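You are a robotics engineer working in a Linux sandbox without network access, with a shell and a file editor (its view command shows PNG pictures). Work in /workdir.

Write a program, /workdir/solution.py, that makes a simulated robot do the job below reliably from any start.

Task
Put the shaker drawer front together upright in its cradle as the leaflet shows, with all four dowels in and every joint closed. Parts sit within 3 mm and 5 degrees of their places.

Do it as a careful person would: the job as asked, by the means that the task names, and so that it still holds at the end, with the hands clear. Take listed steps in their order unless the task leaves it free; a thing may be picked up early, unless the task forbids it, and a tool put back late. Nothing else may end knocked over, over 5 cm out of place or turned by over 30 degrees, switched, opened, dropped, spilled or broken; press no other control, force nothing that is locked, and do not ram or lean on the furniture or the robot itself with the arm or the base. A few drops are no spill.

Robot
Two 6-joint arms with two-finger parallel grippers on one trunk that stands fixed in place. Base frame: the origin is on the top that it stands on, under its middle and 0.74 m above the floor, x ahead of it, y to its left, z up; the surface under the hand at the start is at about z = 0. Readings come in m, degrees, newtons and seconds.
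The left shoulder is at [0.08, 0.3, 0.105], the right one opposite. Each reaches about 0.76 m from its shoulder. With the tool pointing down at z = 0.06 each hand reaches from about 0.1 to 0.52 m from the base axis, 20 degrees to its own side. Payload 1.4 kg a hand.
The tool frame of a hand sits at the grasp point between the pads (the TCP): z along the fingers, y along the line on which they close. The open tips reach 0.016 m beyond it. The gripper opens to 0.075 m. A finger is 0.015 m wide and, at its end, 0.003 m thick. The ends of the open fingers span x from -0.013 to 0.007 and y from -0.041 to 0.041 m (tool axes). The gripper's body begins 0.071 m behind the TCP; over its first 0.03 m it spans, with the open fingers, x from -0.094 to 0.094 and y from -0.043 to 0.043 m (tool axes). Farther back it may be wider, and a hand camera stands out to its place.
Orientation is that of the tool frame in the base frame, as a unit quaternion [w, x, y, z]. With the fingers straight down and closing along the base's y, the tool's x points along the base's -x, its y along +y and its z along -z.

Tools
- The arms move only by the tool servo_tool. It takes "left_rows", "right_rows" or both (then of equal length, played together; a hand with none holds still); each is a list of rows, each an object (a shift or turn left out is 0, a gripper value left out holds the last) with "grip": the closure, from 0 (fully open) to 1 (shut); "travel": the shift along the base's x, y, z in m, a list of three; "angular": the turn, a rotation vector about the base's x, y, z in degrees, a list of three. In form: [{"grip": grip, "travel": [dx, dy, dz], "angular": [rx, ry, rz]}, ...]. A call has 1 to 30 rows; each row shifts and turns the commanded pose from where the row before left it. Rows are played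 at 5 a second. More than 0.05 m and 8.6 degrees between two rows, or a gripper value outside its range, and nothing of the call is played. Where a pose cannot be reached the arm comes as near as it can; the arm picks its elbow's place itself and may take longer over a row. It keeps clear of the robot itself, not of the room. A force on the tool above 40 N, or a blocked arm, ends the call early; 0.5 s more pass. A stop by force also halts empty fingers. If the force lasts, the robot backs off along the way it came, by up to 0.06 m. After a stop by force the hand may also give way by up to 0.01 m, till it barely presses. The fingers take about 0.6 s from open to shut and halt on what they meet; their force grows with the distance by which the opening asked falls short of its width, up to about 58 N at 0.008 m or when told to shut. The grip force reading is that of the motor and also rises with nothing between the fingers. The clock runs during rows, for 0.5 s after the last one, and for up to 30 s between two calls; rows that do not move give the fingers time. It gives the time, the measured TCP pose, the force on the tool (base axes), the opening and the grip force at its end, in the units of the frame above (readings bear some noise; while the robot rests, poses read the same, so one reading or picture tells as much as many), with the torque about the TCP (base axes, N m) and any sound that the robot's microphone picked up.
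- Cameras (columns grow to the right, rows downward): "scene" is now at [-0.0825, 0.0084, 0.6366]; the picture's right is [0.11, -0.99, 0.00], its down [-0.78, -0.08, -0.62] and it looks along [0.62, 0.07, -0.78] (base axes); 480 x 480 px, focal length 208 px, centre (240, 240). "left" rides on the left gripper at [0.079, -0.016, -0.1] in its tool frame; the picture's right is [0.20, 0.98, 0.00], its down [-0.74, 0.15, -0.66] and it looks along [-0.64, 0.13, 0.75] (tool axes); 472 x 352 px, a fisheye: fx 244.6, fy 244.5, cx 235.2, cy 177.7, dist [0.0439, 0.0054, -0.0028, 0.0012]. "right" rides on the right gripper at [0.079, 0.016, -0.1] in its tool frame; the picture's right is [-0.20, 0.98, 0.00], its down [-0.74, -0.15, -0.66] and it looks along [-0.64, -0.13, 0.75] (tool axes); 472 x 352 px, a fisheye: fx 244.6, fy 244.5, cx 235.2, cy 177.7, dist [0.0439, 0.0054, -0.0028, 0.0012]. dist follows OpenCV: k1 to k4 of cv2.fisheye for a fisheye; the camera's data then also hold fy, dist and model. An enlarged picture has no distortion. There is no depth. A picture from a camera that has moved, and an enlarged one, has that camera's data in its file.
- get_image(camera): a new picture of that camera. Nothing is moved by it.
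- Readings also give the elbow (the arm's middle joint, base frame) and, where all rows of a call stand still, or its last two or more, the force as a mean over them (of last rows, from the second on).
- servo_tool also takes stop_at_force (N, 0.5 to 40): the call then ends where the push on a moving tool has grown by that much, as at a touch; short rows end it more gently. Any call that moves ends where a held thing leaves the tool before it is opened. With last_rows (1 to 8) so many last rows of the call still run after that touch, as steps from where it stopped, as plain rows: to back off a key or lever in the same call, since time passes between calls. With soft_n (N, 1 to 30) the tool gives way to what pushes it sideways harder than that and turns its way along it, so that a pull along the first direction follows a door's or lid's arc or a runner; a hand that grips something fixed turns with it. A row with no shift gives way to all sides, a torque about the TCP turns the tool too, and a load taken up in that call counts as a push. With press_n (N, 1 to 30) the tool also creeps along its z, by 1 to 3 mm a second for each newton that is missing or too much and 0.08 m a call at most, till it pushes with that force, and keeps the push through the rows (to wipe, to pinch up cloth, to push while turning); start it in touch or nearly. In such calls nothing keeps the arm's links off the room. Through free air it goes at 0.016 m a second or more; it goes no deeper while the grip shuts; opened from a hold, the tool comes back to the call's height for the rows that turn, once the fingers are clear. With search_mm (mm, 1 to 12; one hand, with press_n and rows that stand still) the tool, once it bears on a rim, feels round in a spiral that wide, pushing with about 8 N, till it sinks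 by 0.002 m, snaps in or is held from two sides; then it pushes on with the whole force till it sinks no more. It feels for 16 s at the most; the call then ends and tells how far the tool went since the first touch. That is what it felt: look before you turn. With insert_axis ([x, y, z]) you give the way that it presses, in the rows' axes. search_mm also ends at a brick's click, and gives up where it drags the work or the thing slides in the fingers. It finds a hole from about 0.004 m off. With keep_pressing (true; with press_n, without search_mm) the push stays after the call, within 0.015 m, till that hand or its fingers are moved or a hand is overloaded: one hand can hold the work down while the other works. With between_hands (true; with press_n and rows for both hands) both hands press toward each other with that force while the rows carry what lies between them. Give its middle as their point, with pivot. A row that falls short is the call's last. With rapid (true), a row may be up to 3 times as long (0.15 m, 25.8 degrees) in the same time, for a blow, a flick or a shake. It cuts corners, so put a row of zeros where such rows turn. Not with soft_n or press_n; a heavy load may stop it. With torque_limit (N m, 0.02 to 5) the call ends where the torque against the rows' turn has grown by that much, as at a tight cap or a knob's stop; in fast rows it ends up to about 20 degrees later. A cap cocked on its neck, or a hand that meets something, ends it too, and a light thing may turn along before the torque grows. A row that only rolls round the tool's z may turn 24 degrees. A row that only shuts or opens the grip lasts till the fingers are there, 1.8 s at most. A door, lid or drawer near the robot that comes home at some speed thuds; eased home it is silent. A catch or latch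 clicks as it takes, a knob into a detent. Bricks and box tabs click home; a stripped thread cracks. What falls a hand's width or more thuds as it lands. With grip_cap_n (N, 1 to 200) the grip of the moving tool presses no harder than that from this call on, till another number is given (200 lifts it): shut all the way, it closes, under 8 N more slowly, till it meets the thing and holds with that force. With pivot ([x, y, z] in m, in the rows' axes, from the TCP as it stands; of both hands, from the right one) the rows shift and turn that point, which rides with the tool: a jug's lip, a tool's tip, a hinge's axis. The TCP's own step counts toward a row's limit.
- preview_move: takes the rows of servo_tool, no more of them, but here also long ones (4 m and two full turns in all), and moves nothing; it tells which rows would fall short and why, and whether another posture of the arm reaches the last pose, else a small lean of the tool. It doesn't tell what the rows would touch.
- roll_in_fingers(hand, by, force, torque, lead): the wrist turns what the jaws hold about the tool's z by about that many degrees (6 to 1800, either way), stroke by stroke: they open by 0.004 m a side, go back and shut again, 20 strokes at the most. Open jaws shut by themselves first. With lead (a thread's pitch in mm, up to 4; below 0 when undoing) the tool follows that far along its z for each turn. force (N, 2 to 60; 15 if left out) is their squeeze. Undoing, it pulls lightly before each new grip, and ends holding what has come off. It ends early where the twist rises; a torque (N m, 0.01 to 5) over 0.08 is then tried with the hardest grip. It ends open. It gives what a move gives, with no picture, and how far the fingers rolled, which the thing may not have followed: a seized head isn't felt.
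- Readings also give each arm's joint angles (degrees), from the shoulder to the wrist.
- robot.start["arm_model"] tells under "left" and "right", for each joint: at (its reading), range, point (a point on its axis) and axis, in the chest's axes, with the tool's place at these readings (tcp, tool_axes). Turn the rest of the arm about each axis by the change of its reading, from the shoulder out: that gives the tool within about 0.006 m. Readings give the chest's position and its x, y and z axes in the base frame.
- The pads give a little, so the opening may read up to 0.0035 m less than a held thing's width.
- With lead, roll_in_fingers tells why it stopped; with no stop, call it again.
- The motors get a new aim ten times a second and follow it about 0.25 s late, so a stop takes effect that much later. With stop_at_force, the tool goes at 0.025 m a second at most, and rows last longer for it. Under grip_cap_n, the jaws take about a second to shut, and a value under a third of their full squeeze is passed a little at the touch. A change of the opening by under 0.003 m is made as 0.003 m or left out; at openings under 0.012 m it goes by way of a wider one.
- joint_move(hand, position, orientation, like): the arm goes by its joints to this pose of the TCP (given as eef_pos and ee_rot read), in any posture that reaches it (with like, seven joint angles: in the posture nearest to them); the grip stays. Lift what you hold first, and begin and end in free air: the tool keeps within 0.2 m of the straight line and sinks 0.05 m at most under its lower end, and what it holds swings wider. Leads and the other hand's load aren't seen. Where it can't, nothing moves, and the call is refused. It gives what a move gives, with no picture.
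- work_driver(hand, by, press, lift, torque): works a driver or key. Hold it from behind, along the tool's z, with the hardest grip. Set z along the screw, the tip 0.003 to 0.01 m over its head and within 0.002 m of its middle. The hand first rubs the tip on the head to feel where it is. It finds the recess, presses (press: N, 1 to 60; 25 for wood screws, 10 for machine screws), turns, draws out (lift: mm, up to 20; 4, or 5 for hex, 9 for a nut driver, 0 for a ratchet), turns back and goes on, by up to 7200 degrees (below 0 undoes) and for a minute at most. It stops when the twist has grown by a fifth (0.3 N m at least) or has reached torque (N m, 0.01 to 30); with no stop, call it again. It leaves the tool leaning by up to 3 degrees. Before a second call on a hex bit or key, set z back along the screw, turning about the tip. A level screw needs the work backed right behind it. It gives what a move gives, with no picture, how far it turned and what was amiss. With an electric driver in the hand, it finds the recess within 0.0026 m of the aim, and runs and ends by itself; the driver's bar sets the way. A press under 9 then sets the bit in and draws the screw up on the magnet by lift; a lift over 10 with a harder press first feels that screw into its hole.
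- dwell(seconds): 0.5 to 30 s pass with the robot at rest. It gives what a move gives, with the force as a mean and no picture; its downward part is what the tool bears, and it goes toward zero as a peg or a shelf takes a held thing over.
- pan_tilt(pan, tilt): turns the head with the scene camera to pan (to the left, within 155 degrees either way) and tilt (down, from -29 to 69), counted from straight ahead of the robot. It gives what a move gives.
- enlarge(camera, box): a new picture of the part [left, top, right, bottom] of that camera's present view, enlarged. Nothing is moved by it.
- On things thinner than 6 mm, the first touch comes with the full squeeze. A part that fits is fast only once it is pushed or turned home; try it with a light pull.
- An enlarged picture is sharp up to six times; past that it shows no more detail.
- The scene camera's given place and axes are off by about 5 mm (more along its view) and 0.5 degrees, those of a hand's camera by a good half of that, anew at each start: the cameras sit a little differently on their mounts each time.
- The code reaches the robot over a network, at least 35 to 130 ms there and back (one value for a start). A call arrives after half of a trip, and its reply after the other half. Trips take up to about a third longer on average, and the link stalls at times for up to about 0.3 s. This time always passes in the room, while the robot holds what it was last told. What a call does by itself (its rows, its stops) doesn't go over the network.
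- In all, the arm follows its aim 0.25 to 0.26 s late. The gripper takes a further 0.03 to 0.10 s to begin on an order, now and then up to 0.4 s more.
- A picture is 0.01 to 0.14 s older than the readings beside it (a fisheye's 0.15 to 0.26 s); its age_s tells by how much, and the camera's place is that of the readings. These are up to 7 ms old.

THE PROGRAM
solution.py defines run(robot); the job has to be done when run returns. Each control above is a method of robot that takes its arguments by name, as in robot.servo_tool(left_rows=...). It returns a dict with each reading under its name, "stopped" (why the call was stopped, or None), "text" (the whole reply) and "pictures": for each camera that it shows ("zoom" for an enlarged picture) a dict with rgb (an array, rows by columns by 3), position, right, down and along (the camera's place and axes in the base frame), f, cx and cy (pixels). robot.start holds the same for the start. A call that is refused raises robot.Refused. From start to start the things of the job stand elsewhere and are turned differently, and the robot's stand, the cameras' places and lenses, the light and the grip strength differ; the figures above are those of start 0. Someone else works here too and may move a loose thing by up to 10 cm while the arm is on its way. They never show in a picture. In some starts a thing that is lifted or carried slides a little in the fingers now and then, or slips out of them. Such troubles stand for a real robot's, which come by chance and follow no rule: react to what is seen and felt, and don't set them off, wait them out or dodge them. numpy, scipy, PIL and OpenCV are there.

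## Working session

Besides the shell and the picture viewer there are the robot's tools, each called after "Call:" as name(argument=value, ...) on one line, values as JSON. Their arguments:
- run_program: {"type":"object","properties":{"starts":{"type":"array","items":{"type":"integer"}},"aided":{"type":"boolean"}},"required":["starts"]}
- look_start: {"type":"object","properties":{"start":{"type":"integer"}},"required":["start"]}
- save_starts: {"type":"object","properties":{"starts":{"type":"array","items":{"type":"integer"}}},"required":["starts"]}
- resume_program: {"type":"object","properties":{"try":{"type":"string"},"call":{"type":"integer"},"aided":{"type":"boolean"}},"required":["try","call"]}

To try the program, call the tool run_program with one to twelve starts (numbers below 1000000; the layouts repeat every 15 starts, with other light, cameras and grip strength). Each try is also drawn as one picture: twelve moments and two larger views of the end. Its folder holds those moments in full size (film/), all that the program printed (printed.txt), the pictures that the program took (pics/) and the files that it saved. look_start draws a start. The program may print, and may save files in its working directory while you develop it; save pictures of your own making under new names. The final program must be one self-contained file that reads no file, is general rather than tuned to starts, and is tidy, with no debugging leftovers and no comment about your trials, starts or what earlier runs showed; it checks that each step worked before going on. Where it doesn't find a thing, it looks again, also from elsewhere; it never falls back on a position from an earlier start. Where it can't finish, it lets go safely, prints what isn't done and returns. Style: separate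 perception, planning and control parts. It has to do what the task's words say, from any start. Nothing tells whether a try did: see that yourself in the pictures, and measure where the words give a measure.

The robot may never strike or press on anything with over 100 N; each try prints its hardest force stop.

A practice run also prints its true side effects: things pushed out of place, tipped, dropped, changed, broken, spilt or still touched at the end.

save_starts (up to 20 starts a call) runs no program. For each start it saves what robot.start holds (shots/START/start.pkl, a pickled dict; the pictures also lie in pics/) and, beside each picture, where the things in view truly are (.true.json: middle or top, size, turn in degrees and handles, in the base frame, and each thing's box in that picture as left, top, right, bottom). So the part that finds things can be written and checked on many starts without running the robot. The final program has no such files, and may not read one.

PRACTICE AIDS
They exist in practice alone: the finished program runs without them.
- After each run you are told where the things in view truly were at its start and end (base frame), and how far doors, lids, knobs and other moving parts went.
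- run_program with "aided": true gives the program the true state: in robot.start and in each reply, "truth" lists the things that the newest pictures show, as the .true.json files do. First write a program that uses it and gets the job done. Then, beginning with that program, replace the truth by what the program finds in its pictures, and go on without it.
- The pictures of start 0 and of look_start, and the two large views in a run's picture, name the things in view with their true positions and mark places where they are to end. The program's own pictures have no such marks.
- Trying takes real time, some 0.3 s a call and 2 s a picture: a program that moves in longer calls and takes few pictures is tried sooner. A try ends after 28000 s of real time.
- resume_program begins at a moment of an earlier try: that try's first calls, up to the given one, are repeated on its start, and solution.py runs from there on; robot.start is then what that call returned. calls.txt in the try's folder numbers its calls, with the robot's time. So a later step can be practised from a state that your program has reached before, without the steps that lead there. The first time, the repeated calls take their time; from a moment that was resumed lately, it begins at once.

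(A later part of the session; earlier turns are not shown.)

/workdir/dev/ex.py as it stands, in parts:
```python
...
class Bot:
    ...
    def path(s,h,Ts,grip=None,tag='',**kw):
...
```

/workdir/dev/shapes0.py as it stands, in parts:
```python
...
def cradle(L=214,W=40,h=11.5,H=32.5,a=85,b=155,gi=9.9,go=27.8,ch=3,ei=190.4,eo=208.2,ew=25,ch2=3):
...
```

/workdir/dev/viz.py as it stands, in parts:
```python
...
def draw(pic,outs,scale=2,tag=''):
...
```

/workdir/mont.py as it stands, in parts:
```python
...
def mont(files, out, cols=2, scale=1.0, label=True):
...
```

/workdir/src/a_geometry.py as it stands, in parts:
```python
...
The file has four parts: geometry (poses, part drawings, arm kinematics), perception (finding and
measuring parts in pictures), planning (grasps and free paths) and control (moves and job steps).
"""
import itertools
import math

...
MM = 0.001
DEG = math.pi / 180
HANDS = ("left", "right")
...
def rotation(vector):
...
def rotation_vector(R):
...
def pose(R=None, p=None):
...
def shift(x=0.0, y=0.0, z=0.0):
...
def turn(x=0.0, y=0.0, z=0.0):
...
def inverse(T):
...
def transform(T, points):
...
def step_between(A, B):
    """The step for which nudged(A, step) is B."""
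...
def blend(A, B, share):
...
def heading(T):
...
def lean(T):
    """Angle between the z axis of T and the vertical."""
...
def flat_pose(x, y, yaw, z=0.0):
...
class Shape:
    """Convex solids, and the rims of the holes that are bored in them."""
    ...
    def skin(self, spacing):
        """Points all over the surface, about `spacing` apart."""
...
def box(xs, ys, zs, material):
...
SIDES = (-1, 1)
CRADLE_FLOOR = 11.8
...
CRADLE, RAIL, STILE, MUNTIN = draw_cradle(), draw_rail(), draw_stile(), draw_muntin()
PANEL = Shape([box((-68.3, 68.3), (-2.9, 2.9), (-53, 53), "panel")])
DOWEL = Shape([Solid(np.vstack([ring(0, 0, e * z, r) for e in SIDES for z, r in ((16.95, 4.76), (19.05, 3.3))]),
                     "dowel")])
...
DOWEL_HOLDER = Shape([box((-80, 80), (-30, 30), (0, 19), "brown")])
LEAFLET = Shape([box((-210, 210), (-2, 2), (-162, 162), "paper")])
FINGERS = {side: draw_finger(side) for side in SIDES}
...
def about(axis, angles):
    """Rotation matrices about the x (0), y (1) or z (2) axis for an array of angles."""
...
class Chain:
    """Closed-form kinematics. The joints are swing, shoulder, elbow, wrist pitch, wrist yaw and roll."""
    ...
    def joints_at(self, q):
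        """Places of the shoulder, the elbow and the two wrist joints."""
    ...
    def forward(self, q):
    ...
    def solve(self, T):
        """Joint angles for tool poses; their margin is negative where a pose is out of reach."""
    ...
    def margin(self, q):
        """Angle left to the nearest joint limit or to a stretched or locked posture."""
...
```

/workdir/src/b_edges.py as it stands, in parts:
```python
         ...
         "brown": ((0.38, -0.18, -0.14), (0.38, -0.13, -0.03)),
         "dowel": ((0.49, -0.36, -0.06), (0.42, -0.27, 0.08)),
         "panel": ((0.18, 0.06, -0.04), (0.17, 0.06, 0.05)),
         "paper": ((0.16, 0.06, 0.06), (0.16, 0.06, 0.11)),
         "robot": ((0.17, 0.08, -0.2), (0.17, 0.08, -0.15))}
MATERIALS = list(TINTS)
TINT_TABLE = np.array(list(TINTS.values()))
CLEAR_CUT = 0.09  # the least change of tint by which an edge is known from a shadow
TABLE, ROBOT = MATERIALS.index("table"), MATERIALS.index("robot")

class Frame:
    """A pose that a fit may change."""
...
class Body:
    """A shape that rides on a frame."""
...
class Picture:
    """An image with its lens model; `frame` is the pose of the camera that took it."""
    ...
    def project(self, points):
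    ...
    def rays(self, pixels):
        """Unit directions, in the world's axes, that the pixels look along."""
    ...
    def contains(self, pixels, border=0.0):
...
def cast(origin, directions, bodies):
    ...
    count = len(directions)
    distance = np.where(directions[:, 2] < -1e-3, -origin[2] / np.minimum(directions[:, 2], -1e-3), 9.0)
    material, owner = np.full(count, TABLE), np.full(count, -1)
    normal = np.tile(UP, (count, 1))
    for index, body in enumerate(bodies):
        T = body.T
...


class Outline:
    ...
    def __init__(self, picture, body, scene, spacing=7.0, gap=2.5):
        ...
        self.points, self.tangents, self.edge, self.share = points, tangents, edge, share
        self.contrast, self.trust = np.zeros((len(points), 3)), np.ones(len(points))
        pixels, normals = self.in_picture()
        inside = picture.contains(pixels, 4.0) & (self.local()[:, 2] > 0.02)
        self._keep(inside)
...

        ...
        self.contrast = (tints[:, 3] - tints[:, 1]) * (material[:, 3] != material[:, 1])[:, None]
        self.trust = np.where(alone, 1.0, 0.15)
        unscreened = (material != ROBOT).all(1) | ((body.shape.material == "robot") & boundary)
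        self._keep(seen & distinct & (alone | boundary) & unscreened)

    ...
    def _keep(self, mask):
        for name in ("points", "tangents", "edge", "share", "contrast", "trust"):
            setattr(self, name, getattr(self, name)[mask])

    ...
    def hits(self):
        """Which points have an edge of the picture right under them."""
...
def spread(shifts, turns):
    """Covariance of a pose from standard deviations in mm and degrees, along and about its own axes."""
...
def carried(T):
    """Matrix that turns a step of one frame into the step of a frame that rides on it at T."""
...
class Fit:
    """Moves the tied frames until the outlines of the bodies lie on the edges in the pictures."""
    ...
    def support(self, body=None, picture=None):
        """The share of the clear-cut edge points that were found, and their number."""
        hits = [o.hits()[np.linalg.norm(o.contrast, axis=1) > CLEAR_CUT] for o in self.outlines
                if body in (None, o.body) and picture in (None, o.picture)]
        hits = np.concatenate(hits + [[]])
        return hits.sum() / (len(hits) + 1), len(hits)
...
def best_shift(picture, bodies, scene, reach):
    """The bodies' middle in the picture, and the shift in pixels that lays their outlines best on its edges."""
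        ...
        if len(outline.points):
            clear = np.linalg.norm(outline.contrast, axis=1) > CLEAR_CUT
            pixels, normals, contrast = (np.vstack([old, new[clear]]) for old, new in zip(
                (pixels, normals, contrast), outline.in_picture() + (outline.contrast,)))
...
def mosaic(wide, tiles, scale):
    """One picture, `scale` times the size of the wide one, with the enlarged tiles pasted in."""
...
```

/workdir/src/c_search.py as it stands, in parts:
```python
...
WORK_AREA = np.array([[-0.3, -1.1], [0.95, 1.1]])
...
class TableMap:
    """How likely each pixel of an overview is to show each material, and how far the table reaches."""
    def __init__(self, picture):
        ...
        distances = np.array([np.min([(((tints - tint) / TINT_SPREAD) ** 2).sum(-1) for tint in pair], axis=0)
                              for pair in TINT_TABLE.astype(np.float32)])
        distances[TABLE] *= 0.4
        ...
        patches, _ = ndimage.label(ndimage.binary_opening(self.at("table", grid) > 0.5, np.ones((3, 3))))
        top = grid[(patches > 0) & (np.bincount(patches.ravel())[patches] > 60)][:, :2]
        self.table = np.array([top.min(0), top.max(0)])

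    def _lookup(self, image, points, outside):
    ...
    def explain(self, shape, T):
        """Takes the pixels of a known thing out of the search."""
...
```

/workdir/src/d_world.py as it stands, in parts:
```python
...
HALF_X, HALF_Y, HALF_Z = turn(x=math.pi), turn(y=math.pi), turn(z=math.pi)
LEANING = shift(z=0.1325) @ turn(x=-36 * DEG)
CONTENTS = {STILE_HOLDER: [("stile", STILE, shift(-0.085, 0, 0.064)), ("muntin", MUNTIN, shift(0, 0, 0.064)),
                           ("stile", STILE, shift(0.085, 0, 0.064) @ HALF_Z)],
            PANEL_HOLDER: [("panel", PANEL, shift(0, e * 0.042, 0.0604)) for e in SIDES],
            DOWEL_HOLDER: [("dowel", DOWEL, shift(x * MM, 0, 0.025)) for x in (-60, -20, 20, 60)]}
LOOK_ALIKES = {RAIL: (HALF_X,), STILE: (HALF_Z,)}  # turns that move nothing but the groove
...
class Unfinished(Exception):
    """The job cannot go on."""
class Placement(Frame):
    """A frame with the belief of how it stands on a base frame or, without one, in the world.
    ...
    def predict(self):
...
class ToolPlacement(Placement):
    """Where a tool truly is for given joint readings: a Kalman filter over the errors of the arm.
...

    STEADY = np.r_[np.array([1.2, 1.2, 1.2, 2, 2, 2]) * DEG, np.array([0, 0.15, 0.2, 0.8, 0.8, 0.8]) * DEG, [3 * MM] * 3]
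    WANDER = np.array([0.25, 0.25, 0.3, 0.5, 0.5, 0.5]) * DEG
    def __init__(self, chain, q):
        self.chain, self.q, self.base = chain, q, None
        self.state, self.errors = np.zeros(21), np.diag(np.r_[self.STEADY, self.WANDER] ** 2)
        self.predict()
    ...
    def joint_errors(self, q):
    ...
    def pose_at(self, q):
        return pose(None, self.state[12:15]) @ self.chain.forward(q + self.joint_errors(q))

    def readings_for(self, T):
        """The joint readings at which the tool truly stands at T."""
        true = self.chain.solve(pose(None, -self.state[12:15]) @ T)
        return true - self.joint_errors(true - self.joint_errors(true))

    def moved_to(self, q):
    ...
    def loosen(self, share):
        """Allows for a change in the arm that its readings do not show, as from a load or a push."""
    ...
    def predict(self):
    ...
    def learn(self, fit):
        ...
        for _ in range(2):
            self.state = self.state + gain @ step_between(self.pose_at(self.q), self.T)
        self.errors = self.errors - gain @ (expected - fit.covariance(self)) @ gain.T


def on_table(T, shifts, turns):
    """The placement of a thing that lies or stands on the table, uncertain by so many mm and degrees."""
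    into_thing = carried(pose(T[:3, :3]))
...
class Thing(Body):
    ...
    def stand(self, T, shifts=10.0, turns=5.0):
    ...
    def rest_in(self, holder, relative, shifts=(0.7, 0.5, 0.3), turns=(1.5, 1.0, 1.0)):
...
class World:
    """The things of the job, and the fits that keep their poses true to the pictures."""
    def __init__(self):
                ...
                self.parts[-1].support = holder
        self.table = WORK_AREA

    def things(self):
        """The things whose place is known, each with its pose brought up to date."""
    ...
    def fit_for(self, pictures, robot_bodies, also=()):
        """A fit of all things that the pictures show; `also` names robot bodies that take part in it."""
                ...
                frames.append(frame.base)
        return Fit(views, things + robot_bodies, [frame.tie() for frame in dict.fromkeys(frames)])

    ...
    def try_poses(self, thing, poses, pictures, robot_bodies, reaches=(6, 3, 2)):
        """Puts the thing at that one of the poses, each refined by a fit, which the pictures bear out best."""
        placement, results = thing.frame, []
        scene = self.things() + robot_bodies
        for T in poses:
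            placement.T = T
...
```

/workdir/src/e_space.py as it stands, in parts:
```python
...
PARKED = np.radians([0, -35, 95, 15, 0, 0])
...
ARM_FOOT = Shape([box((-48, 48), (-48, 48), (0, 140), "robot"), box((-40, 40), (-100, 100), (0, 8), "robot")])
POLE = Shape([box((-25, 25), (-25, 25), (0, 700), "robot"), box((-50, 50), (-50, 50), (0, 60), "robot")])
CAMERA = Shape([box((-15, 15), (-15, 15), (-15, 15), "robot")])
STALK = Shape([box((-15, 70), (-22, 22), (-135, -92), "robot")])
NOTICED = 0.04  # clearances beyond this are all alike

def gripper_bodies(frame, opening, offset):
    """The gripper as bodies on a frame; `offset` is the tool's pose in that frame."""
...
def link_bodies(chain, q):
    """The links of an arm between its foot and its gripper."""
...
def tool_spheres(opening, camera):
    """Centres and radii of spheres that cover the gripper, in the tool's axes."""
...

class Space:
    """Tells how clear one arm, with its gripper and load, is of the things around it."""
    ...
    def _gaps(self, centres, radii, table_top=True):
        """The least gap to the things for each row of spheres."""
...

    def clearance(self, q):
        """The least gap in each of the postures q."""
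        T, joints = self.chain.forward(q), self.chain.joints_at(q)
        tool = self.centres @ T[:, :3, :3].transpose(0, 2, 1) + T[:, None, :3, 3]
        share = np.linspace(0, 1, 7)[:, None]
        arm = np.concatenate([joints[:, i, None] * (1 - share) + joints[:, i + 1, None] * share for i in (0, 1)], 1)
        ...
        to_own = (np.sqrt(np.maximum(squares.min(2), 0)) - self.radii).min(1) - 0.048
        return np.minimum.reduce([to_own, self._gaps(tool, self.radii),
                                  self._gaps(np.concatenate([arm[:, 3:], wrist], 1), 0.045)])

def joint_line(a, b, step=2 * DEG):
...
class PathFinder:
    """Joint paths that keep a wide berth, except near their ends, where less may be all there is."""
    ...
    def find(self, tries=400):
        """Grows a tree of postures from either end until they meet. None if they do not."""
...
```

View /workdir/view/a.png

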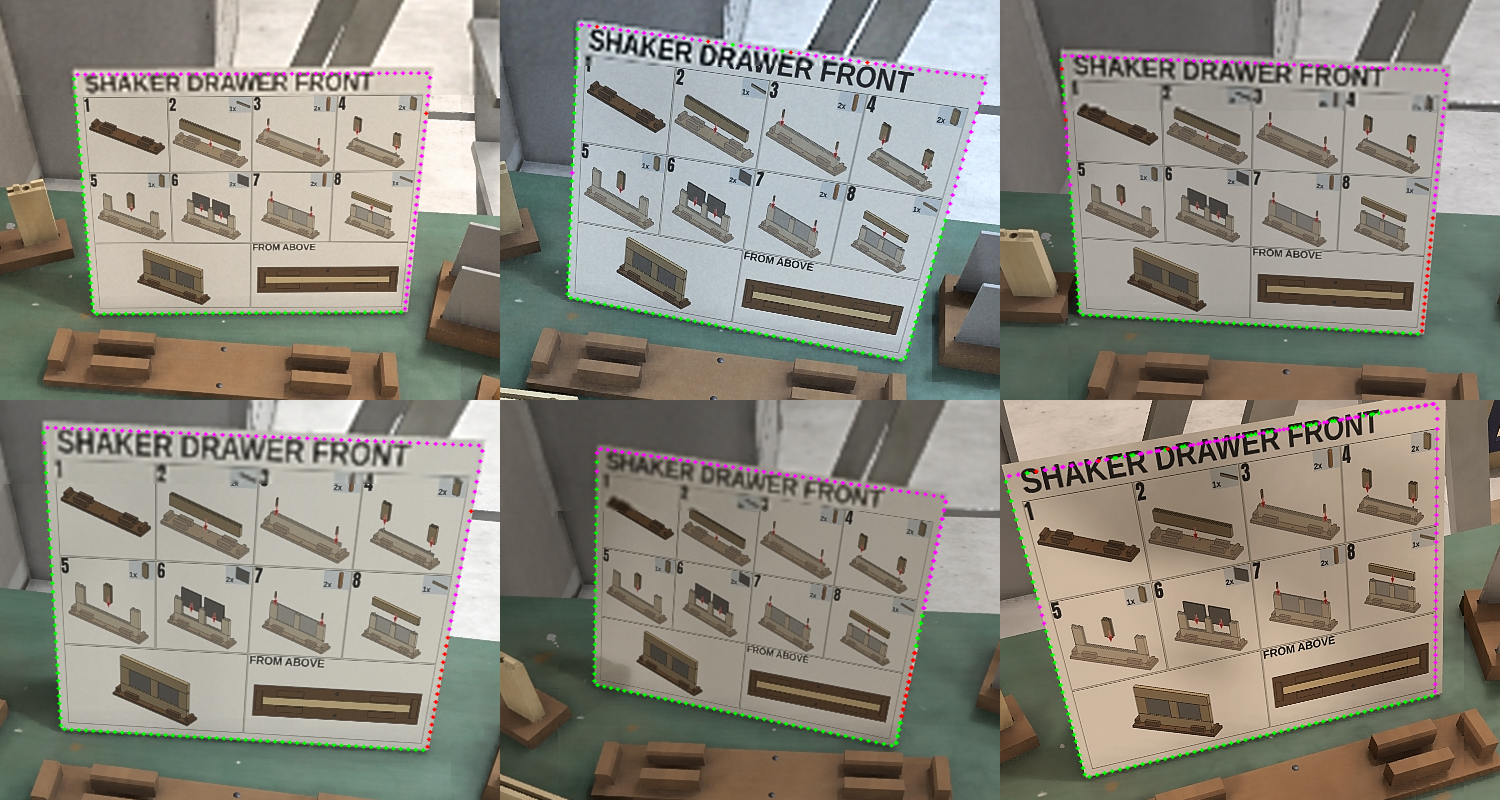

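```bash
cd /workdir && python - <<'E'
def sub(f,*pairs):
    s=open(f).read()
    for a,b in pairs:
        assert a in s,(f,a); s=s.replace(a,b)
    open(f,'w').write(s)
sub('src/a_geometry.py',('LEAFLET = Shape([box((-210, 210), (-2, 2), (-162, 162), "paper")])','LEAFLET = Shape([box((-210, 210), (-1, 1), (-151, 151), "paper")])'),
 ('import itertools\n','import copy\nimport itertools\n'))
sub('src/b_edges.py',('"dowel": ((0.49, -0.36, -0.06), (0.42, -0.27, 0.08)),','"dowel": ((0.51, -0.37, -0.06), (0.38, -0.18, 0.08)),'),
 ('"robot": ((0.17, 0.08, -0.2), (0.17, 0.08, -0.15))}','"robot": ((0.17, 0.08, -0.2), (0.17, 0.08, -0.15)),\n         "room": ((0.17, 0.06, 0.03), (0.17, 0.06, 0.03))}'),
 ('TABLE, ROBOT = MATERIALS.index("table"), MATERIALS.index("robot")','TABLE, ROBOT, ROOM = (MATERIALS.index(name) for name in ("table", "robot", "room"))'),
 ('''    distance = np.where(directions[:, 2] < -1e-3, -origin[2] / np.minimum(directions[:, 2], -1e-3), 9.0)
    material, owner = np.full(count, TABLE), np.full(count, -1)
''','''    distance, material, owner = np.full(count, 9.0), np.full(count, ROOM), np.full(count, -1)
'''),
 ('''        self.contrast, self.trust = np.zeros((len(points), 3)), np.ones(len(points))
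''','''        self.contrast, self.trust = np.zeros((len(points), 3)), np.ones(len(points))
        self.is_clear = np.zeros(len(points), bool)
'''),
 ('''        self.trust = np.where(alone, 1.0, 0.15)
''','''        self.trust = np.where(alone, 1.0, 0.15)
        self.is_clear = (np.linalg.norm(self.contrast, axis=1) > CLEAR_CUT) & (material != ROOM).all(1)
'''),
 ('"share", "contrast", "trust"):','"share", "contrast", "trust", "is_clear"):'),
 ('''        hits = [o.hits()[np.linalg.norm(o.contrast, axis=1) > CLEAR_CUT] for o in self.outlines
                if body in (None, o.body) and picture in (None, o.picture)]
''','''        hits = [o.hits()[o.is_clear] for o in self.outlines if body in (None, o.body) and picture in (None, o.picture)]
'''),
 ('''            clear = np.linalg.norm(outline.contrast, axis=1) > CLEAR_CUT
            pixels, normals, contrast = (np.vstack([old, new[clear]]) for old, new in zip(''','''            pixels, normals, contrast = (np.vstack([old, new[outline.is_clear]]) for old, new in zip('''),
)
sub('src/c_search.py',('''                              for pair in TINT_TABLE.astype(np.float32)])''','''                              for pair in TINT_TABLE[:ROOM].astype(np.float32)])'''),
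 ('''        top = grid[(patches > 0) & (np.bincount(patches.ravel())[patches] > 60)][:, :2]
        self.table = np.array([top.min(0), top.max(0)])
''','''        top = grid[(patches > 0) & (np.bincount(patches.ravel())[patches] > 60)][:, :2]
        self.table = np.percentile(top, (0.5, 99.5), axis=0) + [[-0.01], [0.01]]
'''))
sub('src/d_world.py',('LEANING = shift(z=0.1325) @ turn(x=-36 * DEG)','LEANING = shift(z=0.132) @ turn(x=-30 * DEG)'),
 ('''[3 * MM] * 3]''','''
                   np.array([7, 7, 3]) * MM]'''),
 ('''* DEG, 
''','''* DEG,
'''),
 ('''        self.chain, self.q, self.base = chain, q, None
''','''        self.nominal, self.chain, self.q, self.base = chain, copy.copy(chain), q, None
'''),
 ('return pose(None, self.state[12:15]) @ self.chain.forward(q + self.joint_errors(q))','return self.chain.forward(q + self.joint_errors(q))'),
 ('''    def readings_for(self, T):
        """The joint readings at which the tool truly stands at T."""
        true = self.chain.solve(pose(None, -self.state[12:15]) @ T)
        return true - self.joint_errors(true - self.joint_errors(true))
''','''    def readings_for(self, posture):
        """The joint readings at which the arm truly has this posture."""
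        return posture - self.joint_errors(posture - self.joint_errors(posture))
'''),
 ('''            self.state = self.state + gain @ step_between(self.pose_at(self.q), self.T)
''','''            self.state = self.state + gain @ step_between(self.pose_at(self.q), self.T)
            self.chain.base = self.nominal.base + self.state[12:15]
'''),
 ('''@ gain.T

''','''@ gain.T
        off = self.joint_errors(self.q)
        self.chain.low, self.chain.high = self.nominal.low + np.maximum(off, 0), self.nominal.high + np.minimum(off, 0)

'''),
 ('''        self.table = WORK_AREA

''','''        self.table, self.table_top = None, None

    def set_table(self, bounds):
        self.table = bounds
        self.table_top = Body("table", Shape([box(*bounds.T / MM, (-20, 0), "table")]), Frame(np.eye(4)))

'''),
 ('return Fit(views, things + robot_bodies, [','return Fit(views, things + robot_bodies + [self.table_top], ['),
 ('scene = self.things() + robot_bodies\n','scene = self.things() + robot_bodies + [self.table_top]\n'),
)
s=open('src/e_space.py').read()
i=s.index('class Space:'); j=s.index('    def clearance(self, q):')
s=s[:i]+'''class Obstacles:
    """Bodies as sets of boxes, and perhaps the table, for telling how far spheres are from them."""

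    def __init__(self, bodies, table=None):
        self.table, self.bodies = table, []
        for body in bodies:
            corners = transform(body.T, body.shape.corners)
            boxes = [(s.centre, s.half) for s in body.shape.solids]
            self.bodies.append((corners.min(0), corners.max(0), inverse(body.T), *map(np.array, zip(*boxes))))

    def gaps(self, centres, radii):
        """The least gap for each row of spheres."""
        gaps = np.full(centres.shape[:2], NOTICED)
        if self.table is not None:
            beyond = np.maximum(self.table[0, 1] - centres[..., 1], centres[..., 1] - self.table[1, 1])
            gaps = np.minimum(gaps, np.minimum(centres[..., 2], 0.08 - beyond) - radii)
        flat, reach = centres.reshape(-1, 3), np.broadcast_to(radii, gaps.shape).reshape(-1)
        low, high, gaps = flat - (reach + NOTICED)[:, None], flat + (reach + NOTICED)[:, None], gaps.reshape(-1)
        lowest, highest = low.min(0), high.max(0)
        for body_low, body_high, to_body, middles, halves in self.bodies:
            if (lowest < body_high).all() and (highest > body_low).all():
                near = np.flatnonzero((low < body_high).all(1) & (high > body_low).all(1))
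                out = np.abs(transform(to_body, flat[near])[:, None] - middles) - halves
                distance = np.linalg.norm(np.maximum(out, 0), axis=2) + np.minimum(out.max(2), 0)
                gaps[near] = np.minimum(gaps[near], distance.min(1) - reach[near])
        return gaps.reshape(centres.shape[:2]).min(1)


def placed(poses, points):
    """The points as each of several poses carries them."""
    return points @ poses[:, :3, :3].transpose(0, 2, 1) + poses[:, None, :3, 3]


class Space:
    """Tells how clear one arm, with its gripper and load, is of the things around it."""

    def __init__(self, chain, spheres, obstacles):
        self.chain, self.obstacles = chain, obstacles
        self.centres, self.radii = spheres

'''+s[j:]
s=s.replace('''        T, joints = self.chain.forward(q), self.chain.joints_at(q)
        tool = self.centres @ T[:, :3, :3].transpose(0, 2, 1) + T[:, None, :3, 3]
''','''        tool, joints = placed(self.chain.forward(q), self.centres), self.chain.joints_at(q)
''').replace('''self._gaps(tool, self.radii),
                                  self._gaps(np''','''self.obstacles.gaps(tool, self.radii),
                                  self.obstacles.gaps(np''')
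s=s.replace('''CAMERA = Shape([box((-15, 15), (-15, 15), (-15, 15), "robot")])
STALK = Shape([box((-15, 70), (-22, 22), (-135, -92), "robot")])
''','''STALK = Shape([box((-15, 70), (-22, 22), (-140, -112), "robot"), box((62, 96), (-32, 32), (-120, -83), "robot")])
''')
open('src/e_space.py','w').write(s)
E
cat > src/f_plans.py <<'E'
from e_space import *
# ======================================================================================
# Planning: the places of the parts, and grasps that bring them there
# ======================================================================================


class Slot:
    """The place of one part, in the cradle's axes.

    The part goes straight down: it enters what takes it `entry` mm above its seat and is clear of
    everything at `clear` mm. `aims` pairs each part that takes it with the point where it enters."""

    def __init__(self, name, shape, x, z, entry, clear, aims=(), attitude=np.eye(4)):
        self.name, self.shape = name, shape
        self.nominal = shift(x * MM, 0, (CRADLE_FLOOR + z) * MM) @ attitude
        self.entry, self.clear = entry * MM, clear * MM
        self.aims = [(slot, np.array([x, 0, CRADLE_FLOOR + z]) * MM) for slot, x, z in aims]
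        self.part, self.is_done = None, False

    def assembly(self):
        """The cradle's axes as the part that sits here carries them."""
        return self.part.T @ inverse(self.nominal)

    def seat(self, cradle, bed):
        """Where the part belongs, given how the bottom rail `bed` and the parts that take it truly stand."""
        base = cradle.T.copy()
        if not self.aims:
            return base @ self.nominal
        base[:2, 3] = bed.assembly()[:2, 3]
        base[:3, :3] = base[:3, :3] @ about(2, heading(inverse(base) @ bed.assembly()))
        wanted = np.array([point for _, point in self.aims])
        found = np.array([transform(inverse(base) @ slot.assembly(), point) for slot, point in self.aims])
        span = found[-1] - found[0]
        yaw = math.atan2(span[1], span[0]) if len(found) > 1 else 0.0
        base = base @ flat_pose(*found.mean(0)[:2], yaw) @ shift(*-wanted.mean(0)[:2])
        return base @ self.nominal


def assembly_steps():
    """The slots in the order of the leaflet."""
    names = {-1: "left", 1: "right"}
    bed = Slot("bottom rail", RAIL, 0, 25, 22, 22)
    lower = {e: Slot(f"lower {names[e]} dowel", DOWEL, e * 165, 50, 19, 19, [(bed, e * 165, 50)]) for e in SIDES}
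    stiles = {e: Slot(f"{names[e]} stile", STILE, e * 165, 95, 19, 27, [(lower[e], e * 165, 69)],
                      HALF_Z if e > 0 else np.eye(4)) for e in SIDES}
    muntin = Slot("muntin", MUNTIN, 0, 95, 8, 8, [(bed, 0, 50)])
    panels = [Slot(f"{names[e]} panel", PANEL, e * 80, 94.05, 99, 107,
                   [(stiles[e], e * 149, 140), (muntin, e * 11, 140)][::-e]) for e in SIDES]
    upper = {e: Slot(f"upper {names[e]} dowel", DOWEL, e * 165, 140, 19, 27, [(stiles[e], e * 165, 140)]) for e in SIDES}
    top = Slot("top rail", RAIL, 0, 165, 19, 19, [(upper[e], e * 165, 159) for e in SIDES], HALF_X)
    return [bed, *lower.values(), *stiles.values(), muntin, *panels, *upper.values(), top]


FLIPS = np.array([np.eye(4), HALF_X, HALF_Y, HALF_Z])
SYMMETRIES = {RAIL: FLIPS[[0, 3]], STILE: FLIPS[:2], MUNTIN: FLIPS, PANEL: FLIPS,
              DOWEL: np.array([turn(z=a * DEG) @ flip for flip in FLIPS[:2] for a in range(0, 360, 10)])}
FINGER_ROOM = 16 * MM  # by which the fingers open wider than what they take
PICK_LIFT = 35 * MM


class Grasp:
    """A pose of the tool on a part, the width that it holds, and how unwelcome it is."""

    def __init__(self, T, width, cost=0.0):
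        self.T, self.width, self.cost = T, width, cost


def pinches(attitude, points, width, tilts, set_back=(0,), cost=0.0):
    """Grasps from above that close along y, at points (x, z) of the part turned into this attitude."""
    return [Grasp(attitude @ shift(x * MM, 0, z * MM) @ turn(y=math.pi - tilt * DEG) @ shift(z=-back * MM), width * MM,
                  cost + (x / 60) ** 2 + min(((tilt - 15) / 30) ** 2, 4.0) + 0.4 * back)
            for (x, z), tilt, back in itertools.product(points, range(*tilts, 5), set_back)]


def grasps_of(shape):
    quarter, upright = turn(z=math.pi / 2), np.eye(4)
    along_rail = range(-100, 101, 20)
    if shape is RAIL:
        grasps = [g for flip in FLIPS[:2] for g in pinches(flip, [(x, 13) for x in along_rail], 19, (-20, 70))]
        grasps += [g for e in SIDES for g in pinches(turn(x=e * math.pi / 2), [(x, 4) for x in along_rail[1::2]], 50,
                                                     (-10, 45), cost=3.0)]
    elif shape is STILE:
        grasps = [g for flip in FLIPS[[0, 3]] for g in pinches(flip @ quarter, [(0, 30)], 50, (-20, 135), (0, 4))
                  + pinches(flip, [(0, 30)], 19, (-20, 135), cost=0.5)]
    elif shape is MUNTIN:
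        grasps = (pinches(quarter, [(0, 30)], 40, (-20, 135), (0, 4))
                  + pinches(upright, [(0, 30)], 19, (-20, 135), cost=0.5))
    elif shape is PANEL:
        grasps = pinches(upright, [(x, 40) for x in range(-45, 46, 15)] + [(-56, z) for z in (40, 20, 0)], 5.8, (-30, 115))
    else:
        grasps = pinches(upright, [(0, 14)], 9.5, (-20, 135), (0, 7))
    centres, radii = tool_spheres(0.0, np.array([0.079, 0.0, -0.1]))
    behind = radii > 0.01
    gaps = Obstacles([Body("part", shape, Frame(np.eye(4)))]).gaps(
        placed(np.array([g.T for g in grasps]), centres[behind]), radii[behind])
    return [grasp for grasp, gap in zip(grasps, gaps) if gap > 6 * MM]


GRASPS = {shape: grasps_of(shape) for shape in SYMMETRIES}


def strain(margins, gaps):
    """How unwelcome postures are that come this near to the joints' limits and to other things."""
    cost = (np.maximum(14 * DEG - margins, 0) / (6 * DEG)) ** 2 + (np.maximum(12 * MM - gaps, 0) / (8 * MM)) ** 2
    return np.where((margins > 2 * DEG) & (gaps > 1 * MM), cost, np.inf)


def reach_costs(chain, camera, obstacles, shape, T, grasps, heights):
    """For a part at T and each grasp: the least strain of holding it at all the heights above T, and the
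    pose of the part, among those that look the same, for which that holds."""
    alike = T @ SYMMETRIES[shape]
    lifts = np.array([shift(z=height) for height in heights])
    q = chain.solve(lifts[:, None, None] @ alike[:, None] @ np.array([grasp.T for grasp in grasps]))
    margins = chain.margin(q).min(0)
    gaps, widths = np.zeros(margins.shape), np.array([grasp.width for grasp in grasps])
    for width in set(widths):
        chosen = (margins > 0) & (widths == width)
        if chosen.any():
            space = Space(chain, tool_spheres(width + FINGER_ROOM, camera), obstacles)
            gaps[chosen] = np.min([space.clearance(postures[chosen]) for postures in q], axis=0)
    costs = strain(margins, gaps) + 0.1 * (q[0, ..., 4] ** 2 + q[0, ..., 5] ** 2)
    return costs.min(0), alike[costs.argmin(0)]
E
cat > src/g_arms.py <<'E'
from f_plans import *
# ======================================================================================
# Control: the arms
# ======================================================================================

FULL_OPENING = 0.075


class Setback(Exception):
    """A step did not go as planned and has to be taken up again."""


def read_pose(reply, hand):
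    w, x, y, z = reply[hand + "_ee_rot"]
    return pose(Rotation.from_quat([x, y, z, w]).as_matrix(), reply[hand + "_eef_pos"])


class Arm:
    """One arm: its readings, the pose that it was last told, where it truly is and what it holds."""

    def __init__(self, robot, hand):
        start = robot.start
        self.robot, self.hand, self.held = robot, hand, None
        nominal = Chain(start["arm_model"][hand], np.array(start["chest position"]))
        self.aim = read_pose(start, hand)
        self.tool = ToolPlacement(nominal, nominal.solve(self.aim))
        self.lens = Picture(start["pictures"][hand])
        self.camera = Placement(inverse(self.aim) @ self.lens.given, spread(2.8, 0.3), spread(0.01, 0.003), self.tool)
        self.lens.frame = self.camera
        self._absorb(start)

    @property
    def chain(self):
        return self.tool.chain

    @property
    def T(self):
        return self.tool.predict()

    def posture(self):
        return self.tool.q + self.tool.joint_errors(self.tool.q)

    def _absorb(self, reply):
        self.read = read_pose(reply, self.hand)
        self.tool.moved_to(self.tool.nominal.solve(self.read))
        self.opening, self.force = reply[self.hand + "_grip_width"], np.array(reply[self.hand + "_force"])

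    def bodies(self):
        """The arm as bodies; the first two are its fingers."""
        self.tool.predict()
        foot = Body("foot", ARM_FOOT, Frame(pose(None, self.chain.base * [1, 1, 0])))
        return gripper_bodies(self.tool, self.opening, np.eye(4)) + link_bodies(self.chain, self.posture()) + [foot]

    def spheres(self):
        """Spheres that cover the gripper and its load, in the tool's axes."""
        centres, radii = tool_spheres(self.opening, self.camera.relative[:3, 3])
        if self.held is None:
            return centres, radii
        load = transform(self.held.frame.relative, self.held.shape.skin(0.015))
        return np.vstack([centres, load]), np.r_[radii, np.full(len(load), 1 * MM)]

    def play(self, aims, grip=None, **options):
        """Tells the arm these poses, in the terms of its readings, one a row. Returns why it stopped early, if it did."""
        for first in range(0, len(aims), 30):
            rows = []
            for aim in aims[first:first + 30]:
                rows.append({"travel": (aim[:3, 3] - self.aim[:3, 3]).tolist(),
                             "angular": np.degrees(rotation_vector(aim[:3, :3] @ self.aim[:3, :3].T)).tolist()})
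                if grip is not None:
                    rows[-1]["grip"] = grip
                self.aim = aim
            reply = self.robot.servo_tool(**{self.hand + "_rows": rows}, **options)
            self._absorb(reply)
            if reply["stopped"]:
                self.aim = self.read
                return reply["stopped"]
        return None

    def rest(self):
        self.play([self.aim])

    def follow(self, route, pace=1.0):
        """Runs through joint readings, evenly and with a gentle start and end."""
        nominal = self.tool.nominal
        q = np.vstack([joint_line(a, b, 1 * DEG) for a, b in zip([nominal.solve(self.aim), *route], route)])
        poses = nominal.forward(q)
        turns = np.linalg.norm(rotation_vector(poses[:-1, :3, :3].transpose(0, 2, 1) @ poses[1:, :3, :3]), axis=1)
        shifts = np.linalg.norm(np.diff(poses[:, :3, 3], axis=0), axis=1)
        lengths = np.r_[0, np.cumsum(np.maximum.reduce([shifts / 0.035, turns / (6.5 * DEG), np.abs(np.diff(q, axis=0)).max(1) / (7 * DEG)]))]
        count = math.ceil(lengths[-1] / pace) + 2
        speeds = np.minimum(np.minimum(np.arange(count), np.arange(count)[::-1]) + 1.0, 3.0)
        stations = np.cumsum(speeds) / speeds.sum() * lengths[-1]
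        stop = self.play(nominal.forward(np.stack([np.interp(stations, lengths, joint) for joint in q.T], 1)))
        if stop:
            raise Setback(f"the {self.hand} arm was stopped: {stop}")

    def readings_at(self, T):
        return self.tool.readings_for(self.chain.solve(T))

    def glide(self, T, pace=0.3):
        """Moves the tool along a straight line, with the command as far ahead of the joints as it is now."""
        start, lead = self.T, self.tool.nominal.solve(self.aim) - self.tool.q
        count = 1 + int(np.linalg.norm(T[:3, 3] - start[:3, 3]) / (10 * MM))
        self.follow([self.readings_at(blend(start, T, k / count)) + lead for k in range(1, count + 1)], pace)

    def steer(self, T, points=np.zeros((1, 3)), tolerance=0.3 * MM, tries=12):
        """Urges the joints through their friction until the readings put the points, which are given in
        the tool's axes, where they are with the tool at T. Heights count less. Returns the miss that is left."""
        nominal, goal = self.tool.nominal, self.readings_at(T)
        for attempt in range(tries + 1):
            miss = np.linalg.norm((transform(self.T, points) - transform(T, points)) * [1, 1, 0.4], axis=1).max()
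            if attempt == tries or (miss < tolerance and np.linalg.norm(step_between(self.T, T)[3:]) < 0.4 * DEG):
                return miss
            step = (goal - self.tool.q) * np.clip(2 * tolerance / miss, 1.0, 1.6)
            told = nominal.solve(self.aim)
            stop = self.play(nominal.forward(told + np.array([[0.3], [0.7], [1.0], [1.0]]) * step))
            if stop:
                raise Setback(f"the {self.hand} arm was stopped: {stop}")

    def open_to(self, width):
        grip = 1 - min(width / FULL_OPENING, 1.0)
        self.play([self.aim] * 3, grip)

    def shut(self):
        self.play([self.aim] * 5, 1.0)

    def take(self, part, shifts=(1.0, 1.0, 1.0), turns=2.0):
        """From now on the part rides on the tool."""
        relative = inverse(self.T) @ part.T
        into_part = carried(relative)
        covariance, slack = (into_part @ C @ into_part.T for C in (spread(shifts, turns), spread(0.15, 0.25)))
        part.frame, part.support, self.held = Placement(relative, covariance, slack, self.tool), self, part
        self.tool.loosen(0.7)
E
cat > src/h_eyes.py <<'E'
from g_arms import *
# ======================================================================================
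# Control: taking pictures and bringing what is known up to date
# ======================================================================================

RESTING = {LEAFLET: (LEANING, (-140 * DEG, -40 * DEG)), RAIL: (shift(z=0.025), (-math.pi, 0.0))}
FOUND = 0.3  # the least merit of a search result that is followed up


class Eyes:
    """The three cameras."""

    def __init__(self, robot, world, arms):
        self.robot, self.world, self.arms = robot, world, arms
        self.lens = Picture(robot.start["pictures"]["scene"])
        self.pan_tilt = robot.start["head pan, tilt"]
        self.head = Placement(self.lens.given, spread((5, 5, 8), 0.5), spread(0.03, 0.003))
        self.lens.frame = self.head
        self.pole = Body("pole", POLE, Frame(shift(-0.1)))

    def robot_bodies(self):
        return [body for arm in self.arms for body in arm.bodies()]

    def _enlarged(self, camera, box):
        return self.robot.enlarge(camera=camera, box=[int(v) for v in box])["pictures"]["zoom"]

    def close_up(self, camera, lens, points):
        """An enlarged picture around the points, or None if they are out of view."""
        lens.frame.predict()
        pixels = lens.project(points)
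        if not lens.contains(pixels).any():
            return None
        low, high = np.maximum(pixels.min(0), 0), np.minimum(pixels.max(0), (lens.width, lens.height))
        half = int(np.clip((high - low).max() / 2, 40, 110))
        middle = np.clip((low + high) / 2, half, np.array([lens.width, lens.height]) - half).astype(int)
        return Picture(self._enlarged(camera, np.r_[middle - half, middle + half]), lens.frame)

    def overview(self):
        """A sharp picture of the whole table from the head."""
        wide = self.robot.get_image(camera="scene")["pictures"]["scene"]
        lens = Picture(wide)
        self.head.relative = lens.given @ inverse(self.lens.given) @ self.head.relative
        self.head.predict()
        self.lens, lens.frame = lens, self.head
        size = lens.width // 3
        top = np.clip(lens.project(np.array([0.7, 0.0, 0.15]))[1] - 10, 0, size)
        tiles = [self._enlarged("scene", (x, y, x + size, y + size)) for y in (top, top + size) for x in (0, size, 2 * size)]
        return Picture(mosaic(wide, tiles, 3), self.head)

    def survey(self):
        """Finds every thing that is not where it was believed to be."""
        world, picture = self.world, self.overview()
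        table = TableMap(picture)
        if world.table is None:
            world.set_table(table.table)
        for thing in world.things():
            table.explain(thing.shape, thing.T)
        fresh = []
        for thing in [world.leaflet, world.cradle] + world.parts[:2] + world.holders:
            if thing.frame is None and self._search(table, thing):
                fresh.append(thing)
        robot = self.robot_bodies()
        fit = world.fit_for([picture], robot)
        fit.views = [(picture, [thing for thing in world.things() if thing.support is None])]
        fit.run((20, 14, 9, 6))
        fit.views = [(picture, world.things())]
        world.accept(fit.run((4, 3, 2)))
        for part in world.parts:
            if part.frame is not None and (part in fresh or part.support in fresh):
                self.tell_groove(part, [picture])

    def _search(self, table, thing):
        attitude, yaws = RESTING.get(thing.shape, (np.eye(4), (-math.pi, 0.0)))
        contents = [(shape, at) for _, shape, at in CONTENTS.get(thing.shape, [])]
        T, merit = table.find(thing.shape, attitude, [c for c in contents if c[0] is not DOWEL], yaws)
        if merit < FOUND:
            return False
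        thing.stand(T)
        for part, (_, at) in zip(self.world.contents(thing), contents):
            part.rest_in(thing, at)
        for body in [thing] + self.world.contents(thing):
            table.explain(body.shape, body.T)
        return True

    def tell_groove(self, part, pictures):
        """Decides on which side of a part its groove is."""
        if part.shape in LOOK_ALIKES:
            poses = [part.T] + [part.T @ flip for flip in LOOK_ALIKES[part.shape]]
            return self.world.try_poses(part, poses, pictures, self.robot_bodies(), (2, 2))

    def look(self, arm, spots=(), radius=0.03, from_head=True):
        """Measures the hand, its load and the things in its view; the spots get enlarged pictures."""
        world = self.world
        arm.rest()
        wide = Picture(self.robot.get_image(camera=arm.hand)["pictures"][arm.hand], arm.camera)
        robot = self.robot_bodies()
        fingers = [body for body in robot if body.name == "finger" and body.frame is arm.tool and arm.held is None]
        fit = world.fit_for([wide], robot, fingers)
        self._line_up(arm, wide, fit)
        fit.run((14, 9, 6, 4, 3))
        pictures = [wide]
        for spot in spots:
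            around = spot + radius * np.vstack([np.eye(3), -np.eye(3)])
            for camera, lens in [(arm.hand, arm.lens)] + [("scene", self.lens)] * from_head:
                saved = [(frame, frame.T) for frame in fit.frames]
                pictures.append(self.close_up(camera, lens, around))
                for frame, T in saved:
                    frame.T = T
        pictures = [picture for picture in pictures if picture is not None]
        rough, fit = {frame: frame.T for frame in fit.frames}, world.fit_for(pictures, robot, fingers)
        for frame, T in rough.items():
            frame.T = T
        fit.run((6, 4, 3, 2) if spots else (2,))
        world.accept(fit)
        return fit

    def _line_up(self, arm, wide, fit):
        """Turns the tool, with all that rides on it, so that the still things lie roughly right in its picture."""
        still = [body for body in fit.views[0][1] if getattr(body, "support", arm) is not arm]
        middle, offset = best_shift(wide, still, fit.scene, 44)
        seen, expected = wide.rays(np.array([middle + offset, middle]))
        eye = arm.camera.T[:3, 3]
        correction = pose(None, eye) @ pose(rotation(np.cross(seen, expected))) @ pose(None, -eye)
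        for frame in fit.frames:
            if arm.tool in (frame, frame.base):
                frame.T = correction @ frame.T
E
cat > src/i_job.py <<'E'
from h_eyes import *
# ======================================================================================
# Control: the job
# ======================================================================================

BERTH = 25 * MM
WIDTHS = {RAIL: 19 * MM}


class Job:
    def __init__(self, robot):
        self.world, self.slots = World(), assembly_steps()
        self.arms = [Arm(robot, hand) for hand in HANDS]
        self.eyes = Eyes(robot, self.world, self.arms)

    def other(self, arm):
        return self.arms[1 - self.arms.index(arm)]

    def obstacles(self, arm, without=(), other_arm=True):
        bodies = [thing for thing in self.world.things() if thing is not arm.held and thing not in without]
        other = self.other(arm)
        bodies += other.bodies() + [Body("camera", STALK, other.tool)] if other_arm else other.bodies()[-1:]
        return Obstacles(bodies + [self.eyes.pole], self.world.table)

    def travel(self, arm, posture):
        space = Space(arm.chain, arm.spheres(), self.obstacles(arm))
        route = PathFinder(space, arm.posture(), posture, BERTH).find()
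        if route is None:
            raise Setback(f"no free way for the {arm.hand} arm")
        arm.follow([arm.tool.readings_for(q) for q in route[1:]])

    def park(self, arm):
        if np.abs(arm.posture() - PARKED).max() > 8 * DEG:
            self.travel(arm, PARKED)

    def raise_arms(self):
        for arm in self.arms:
            halfway = (arm.tool.q + PARKED) / 2
            arm.follow([np.r_[arm.tool.q[0], halfway[1:]], PARKED])

    def seat_of(self, slot):
        self.world.things()
        return slot.seat(self.world.cradle, self.slots[0])

    def pick_costs(self, arm, part, grasps):
        return reach_costs(arm.chain, arm.camera.relative[:3, 3], self.obstacles(arm, [part], False), part.shape, part.T,
                           grasps, (0, PICK_LIFT))

    def place_costs(self, arm, slot, grasps):
        return reach_costs(arm.chain, arm.camera.relative[:3, 3], self.obstacles(arm, (), False), slot.shape,
                           self.seat_of(slot), grasps, (0, slot.clear + 8 * MM))

    def plan(self, slot):
        grasps, options = GRASPS[slot.shape], []
        for arm in self.arms:
            placing = self.place_costs(arm, slot, grasps)[0] + [grasp.cost for grasp in grasps]
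            if np.isinf(placing).all():
                continue
            for part in self.world.parts:
                if part.shape is slot.shape and part.slot is None:
                    picking, poses = self.pick_costs(arm, part, grasps)
                    best = np.argmin(picking + placing)
                    options.append((picking[best] + placing[best], arm, part, grasps[best], inverse(part.T) @ poses[best]))
        if not options or np.isinf(min(option[0] for option in options)):
            raise Unfinished(f"no grasp for the {slot.name}")
        return min(options, key=lambda option: option[0])

    def stand_off(self, arm, T, heights):
        """The highest posture above the tool pose T that the arm has room for."""
        space = Space(arm.chain, arm.spheres(), self.obstacles(arm))
        postures = arm.chain.solve(np.array([shift(z=height) @ T for height in heights]))
        good = (arm.chain.margin(postures) > 4 * DEG) & (space.clearance(postures) > 5 * MM)
        return postures[np.argmax(good) if good.any() else -1]

    def pick(self, arm, part, grasp, alike):
        def target():
            self.world.things()
            return part.T @ alike @ grasp.T

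        self.park(self.other(arm))
        arm.open_to(grasp.width + 2 * FINGER_ROOM)
        self.travel(arm, self.stand_off(arm, target(), (0.09, 0.07, 0.05, PICK_LIFT)))
        self.eyes.look(arm)
        arm.glide(shift(z=PICK_LIFT) @ target())
        arm.open_to(grasp.width + FINGER_ROOM)
        fit = self.eyes.look(arm, [target()[:3, 3]], from_head=False)
        print("groove", self.eyes.tell_groove(part, [picture for picture, _ in fit.views]))
        arm.glide(shift(z=12 * MM) @ target())
        arm.steer(shift(z=10 * MM) @ target(), tolerance=0.8 * MM)
        arm.glide(target())
        arm.steer(target(), tolerance=0.6 * MM)
        arm.shut()
        print("shut", arm.opening, arm.force)
        arm.take(part)
        arm.glide(shift(z=PICK_LIFT) @ arm.T, 0.2)
        self.eyes.look(arm)

    def place(self, arm, slot):
        part = arm.held
        grasp = Grasp(inverse(part.frame.relative), arm.opening)
        cost, poses = self.place_costs(arm, slot, [grasp])
        alike = inverse(self.seat_of(slot)) @ poses[0]
        part.frame.relative = part.frame.relative @ inverse(alike)
        part.frame.covariance, part.frame.slack = (carried(inverse(alike)) @ C @ carried(inverse(alike)).T
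                                                   for C in (part.frame.covariance, part.frame.slack))

        def target(height):
            return shift(z=height) @ self.seat_of(slot) @ inverse(part.frame.relative)

        def miss():
            return (transform(inverse(self.seat_of(slot)) @ part.T, tips) - tips) / MM

        spots = np.array([transform(self.world.cradle.T, point) for _, point in slot.aims] or [self.seat_of(slot)[:3, 3]])
        tips = transform(inverse(shift(z=slot.entry) @ self.seat_of(slot)), spots)
        self.travel(arm, self.stand_off(arm, target(slot.clear), (0.04, 0.025, 0.015, 0.008)))
        self.eyes.look(arm)
        arm.glide(target(slot.clear + 8 * MM))
        self.eyes.look(arm, spots)
        print("miss", miss())
        for _ in range(4):
            print("steer", arm.steer(target(slot.entry + 3 * MM), transform(part.frame.relative, tips)) / MM)
            self.eyes.look(arm, spots)
            print("miss", miss())
            if np.abs(miss()[:, :2]).max() < 0.5:
                break
        mark("hover")
        for height in np.arange(slot.entry + 1 * MM, slot.entry - 6 * MM, -2 * MM):
            arm.steer(target(height), transform(part.frame.relative, tips), tries=2)
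            print("down", round(height / MM), miss(), arm.force)
        arm.glide(target(0), 0.1)
        print("glided", miss(), arm.force)
        for _ in range(4):
            arm.play([shift(z=-1 * MM * k) @ arm.aim for k in (1, 2, 3, 3)])
            self.world.things()
            print("press", miss(), arm.force, (arm.aim[:3, 3] - arm.read[:3, 3]) / MM)
        arm.play([blend(arm.aim, arm.read, k) for k in (0.3, 0.7, 1.0)])
        self.eyes.look(arm, spots)
        print("seated", miss(), arm.force)
        arm.open_to(grasp.width + FINGER_ROOM)
        base = self.world.cradle
        part.rest_in(base, inverse(base.T) @ part.T)
        arm.held, part.slot, slot.part = None, slot, part
        arm.tool.loosen(0.7)
        arm.glide(shift(z=0.04) @ arm.T, 0.2)
        self.eyes.look(arm, spots)
        print("left", step_between(base.T @ slot.nominal, part.T) / np.repeat([MM, DEG], 3))
        slot.is_done = True

    def do(self, slot):
        cost, arm, part, grasp, alike = self.plan(slot)
        print("==", slot.name, arm.hand, round(cost, 2), grasp.T[:3, 3] / MM, round(180 - lean(grasp.T) / DEG), grasp.width)
        self.pick(arm, part, grasp, alike)
        self.place(arm, slot)


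def mark(name):
    pass
E
cat > dev/harness.py <<'E'
"""dev only: counts calls, saves states for resuming, draws the fits"""
import sys,os,io,json,pickle,time,glob,traceback,importlib
sys.path[:0]=['/workdir/dev','/workdir/src','/workdir']
import numpy as np, cv2
import i_job as J, d_world as W, a_geometry as A, h_eyes as E, g_arms as GA
from viz import draw
from mont import mont
np.set_printoptions(precision=1,suppress=True,linewidth=200)
SHAPES={n:v for m in (A,J) for n,v in vars(m).items() if isinstance(v,A.Shape)}
NAMES={id(v):n for n,v in SHAPES.items()}
class Robot:
    def __init__(s,robot,n=0): s.r=robot; s.n=n; s.start=robot.start; s.Refused=getattr(robot,'Refused',Exception); s.log=[]; s.last=None
    def __getattr__(s,name):
        if name.startswith('_'): raise AttributeError(name)
        def f(**kw):
            r=getattr(s.r,name)(**kw); s.n+=1
            s.log.append((s.n,name,kw,{k:v for k,v in r.items() if k!='pictures'}))
            if 'clock' in r: s.last=r
            if r.get('stopped'): print(f'  [{s.n}] STOP',r['stopped'])
            snd=[l for l in r.get('text','').split('\n') if 'sound' in l or 'heard' in l]
            if snd: print(f'  [{s.n}]',snd)
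            return r
        return f
class P(pickle.Pickler):
    def persistent_id(s,o):
        if isinstance(o,Robot): return 'robot'
        if isinstance(o,A.Shape): return NAMES.get(id(o))
class U(pickle.Unpickler):
    def persistent_load(s,k): return s.robot if k=='robot' else SHAPES[k]
def dump(o,f):
    with open(f,'wb') as h: P(h).dump(o)
def load(f,robot=None):
    u=U(open(f,'rb')); u.robot=robot; return u.load()
CUR={}
def mark(name):
    r=CUR['robot']; dump(CUR['job'],f'state_{r.n}.pkl'); print(f'@{r.n} {name}')
def install(robot,cfg):
    CUR['robot']=robot; J.mark=mark; os.makedirs('fits',exist_ok=True); CUR['cal']=[]
    acc=W.World.accept
    def accept(self,fit):
        s=''
        for fr in fit.frames:
            if isinstance(fr,W.ToolPlacement):
                d=A.step_between(fr.pose_at(fr.q),fr.T); s+=f' tool {np.linalg.norm(d[:3])*1000:.1f}mm {np.degrees(np.linalg.norm(d[3:])):.2f}°'
                CUR['cal'].append((robot.n,fr.nominal.base[1]>0,fr.q.copy(),fr.T.copy(),fit.covariance(fr)))
        acc(self,fit)
        bodies=list(dict.fromkeys(o.body for o in fit.outlines))
        s+=' | '+' '.join(f'{b.name[:3]}{"*" if isinstance(getattr(b,"support",0),GA.Arm) else ""}:{fit.support(b)[0]:.2f}/{fit.support(b)[1]}' for b in bodies if fit.support(b)[1]>8)
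        if cfg.get('verbose',1): print(f'  [{robot.n}] fit'+s)
        ims=[draw(p,fit.outlines,1.5 if p.width<600 else 1,f'{robot.n}') for p,_ in fit.views]
        mont(ims,f'fits/{robot.n:04d}.jpg',min(len(ims),3))
    W.World.accept=accept
def session(raw,body):
    cfg=json.load(open('/workdir/dev/cfg.json')); t=time.time()
    if cfg.get('resume') and 'arm_model' not in raw.start:
        n=int(cfg['resume'].split('_')[-1][:-4]); robot=Robot(raw,n); job=load(cfg['resume'],robot); fresh=False
    else:
        robot=Robot(raw); job=J.Job(robot); fresh=True
    CUR['job']=job; install(robot,cfg)
    try: body(job,fresh,cfg)
    except Exception: print(traceback.format_exc()[-1200:])
    finally:
        pickle.dump((robot.log,CUR['cal']),open('log.pkl','wb')); mark('end'); print(f'{time.time()-t:.0f} s real')
E
echo '{"upto":2}' > dev/cfg.json
cat > solution.py <<'E'
import sys; sys.path[:0]=['/workdir/dev','/workdir/src']
import harness as H
def body(job,fresh,cfg):
    if fresh:
        job.raise_arms(); job.eyes.survey()
    for slot in job.slots[:cfg['upto']]:
        if not slot.is_done:
            H.mark(slot.name); job.do(slot)
def run(robot): H.session(robot,body)
E
cd dev; python - <<'E'
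import time; t=time.time()
import harness as H
print(time.time()-t,{k:len(v) for k,v in zip('rsmpd',H.J.GRASPS.values())})
E
```

```text
0.7739596366882324 {'r': 354, 's': 186, 'm': 93, 'p': 219, 'd': 62}
```

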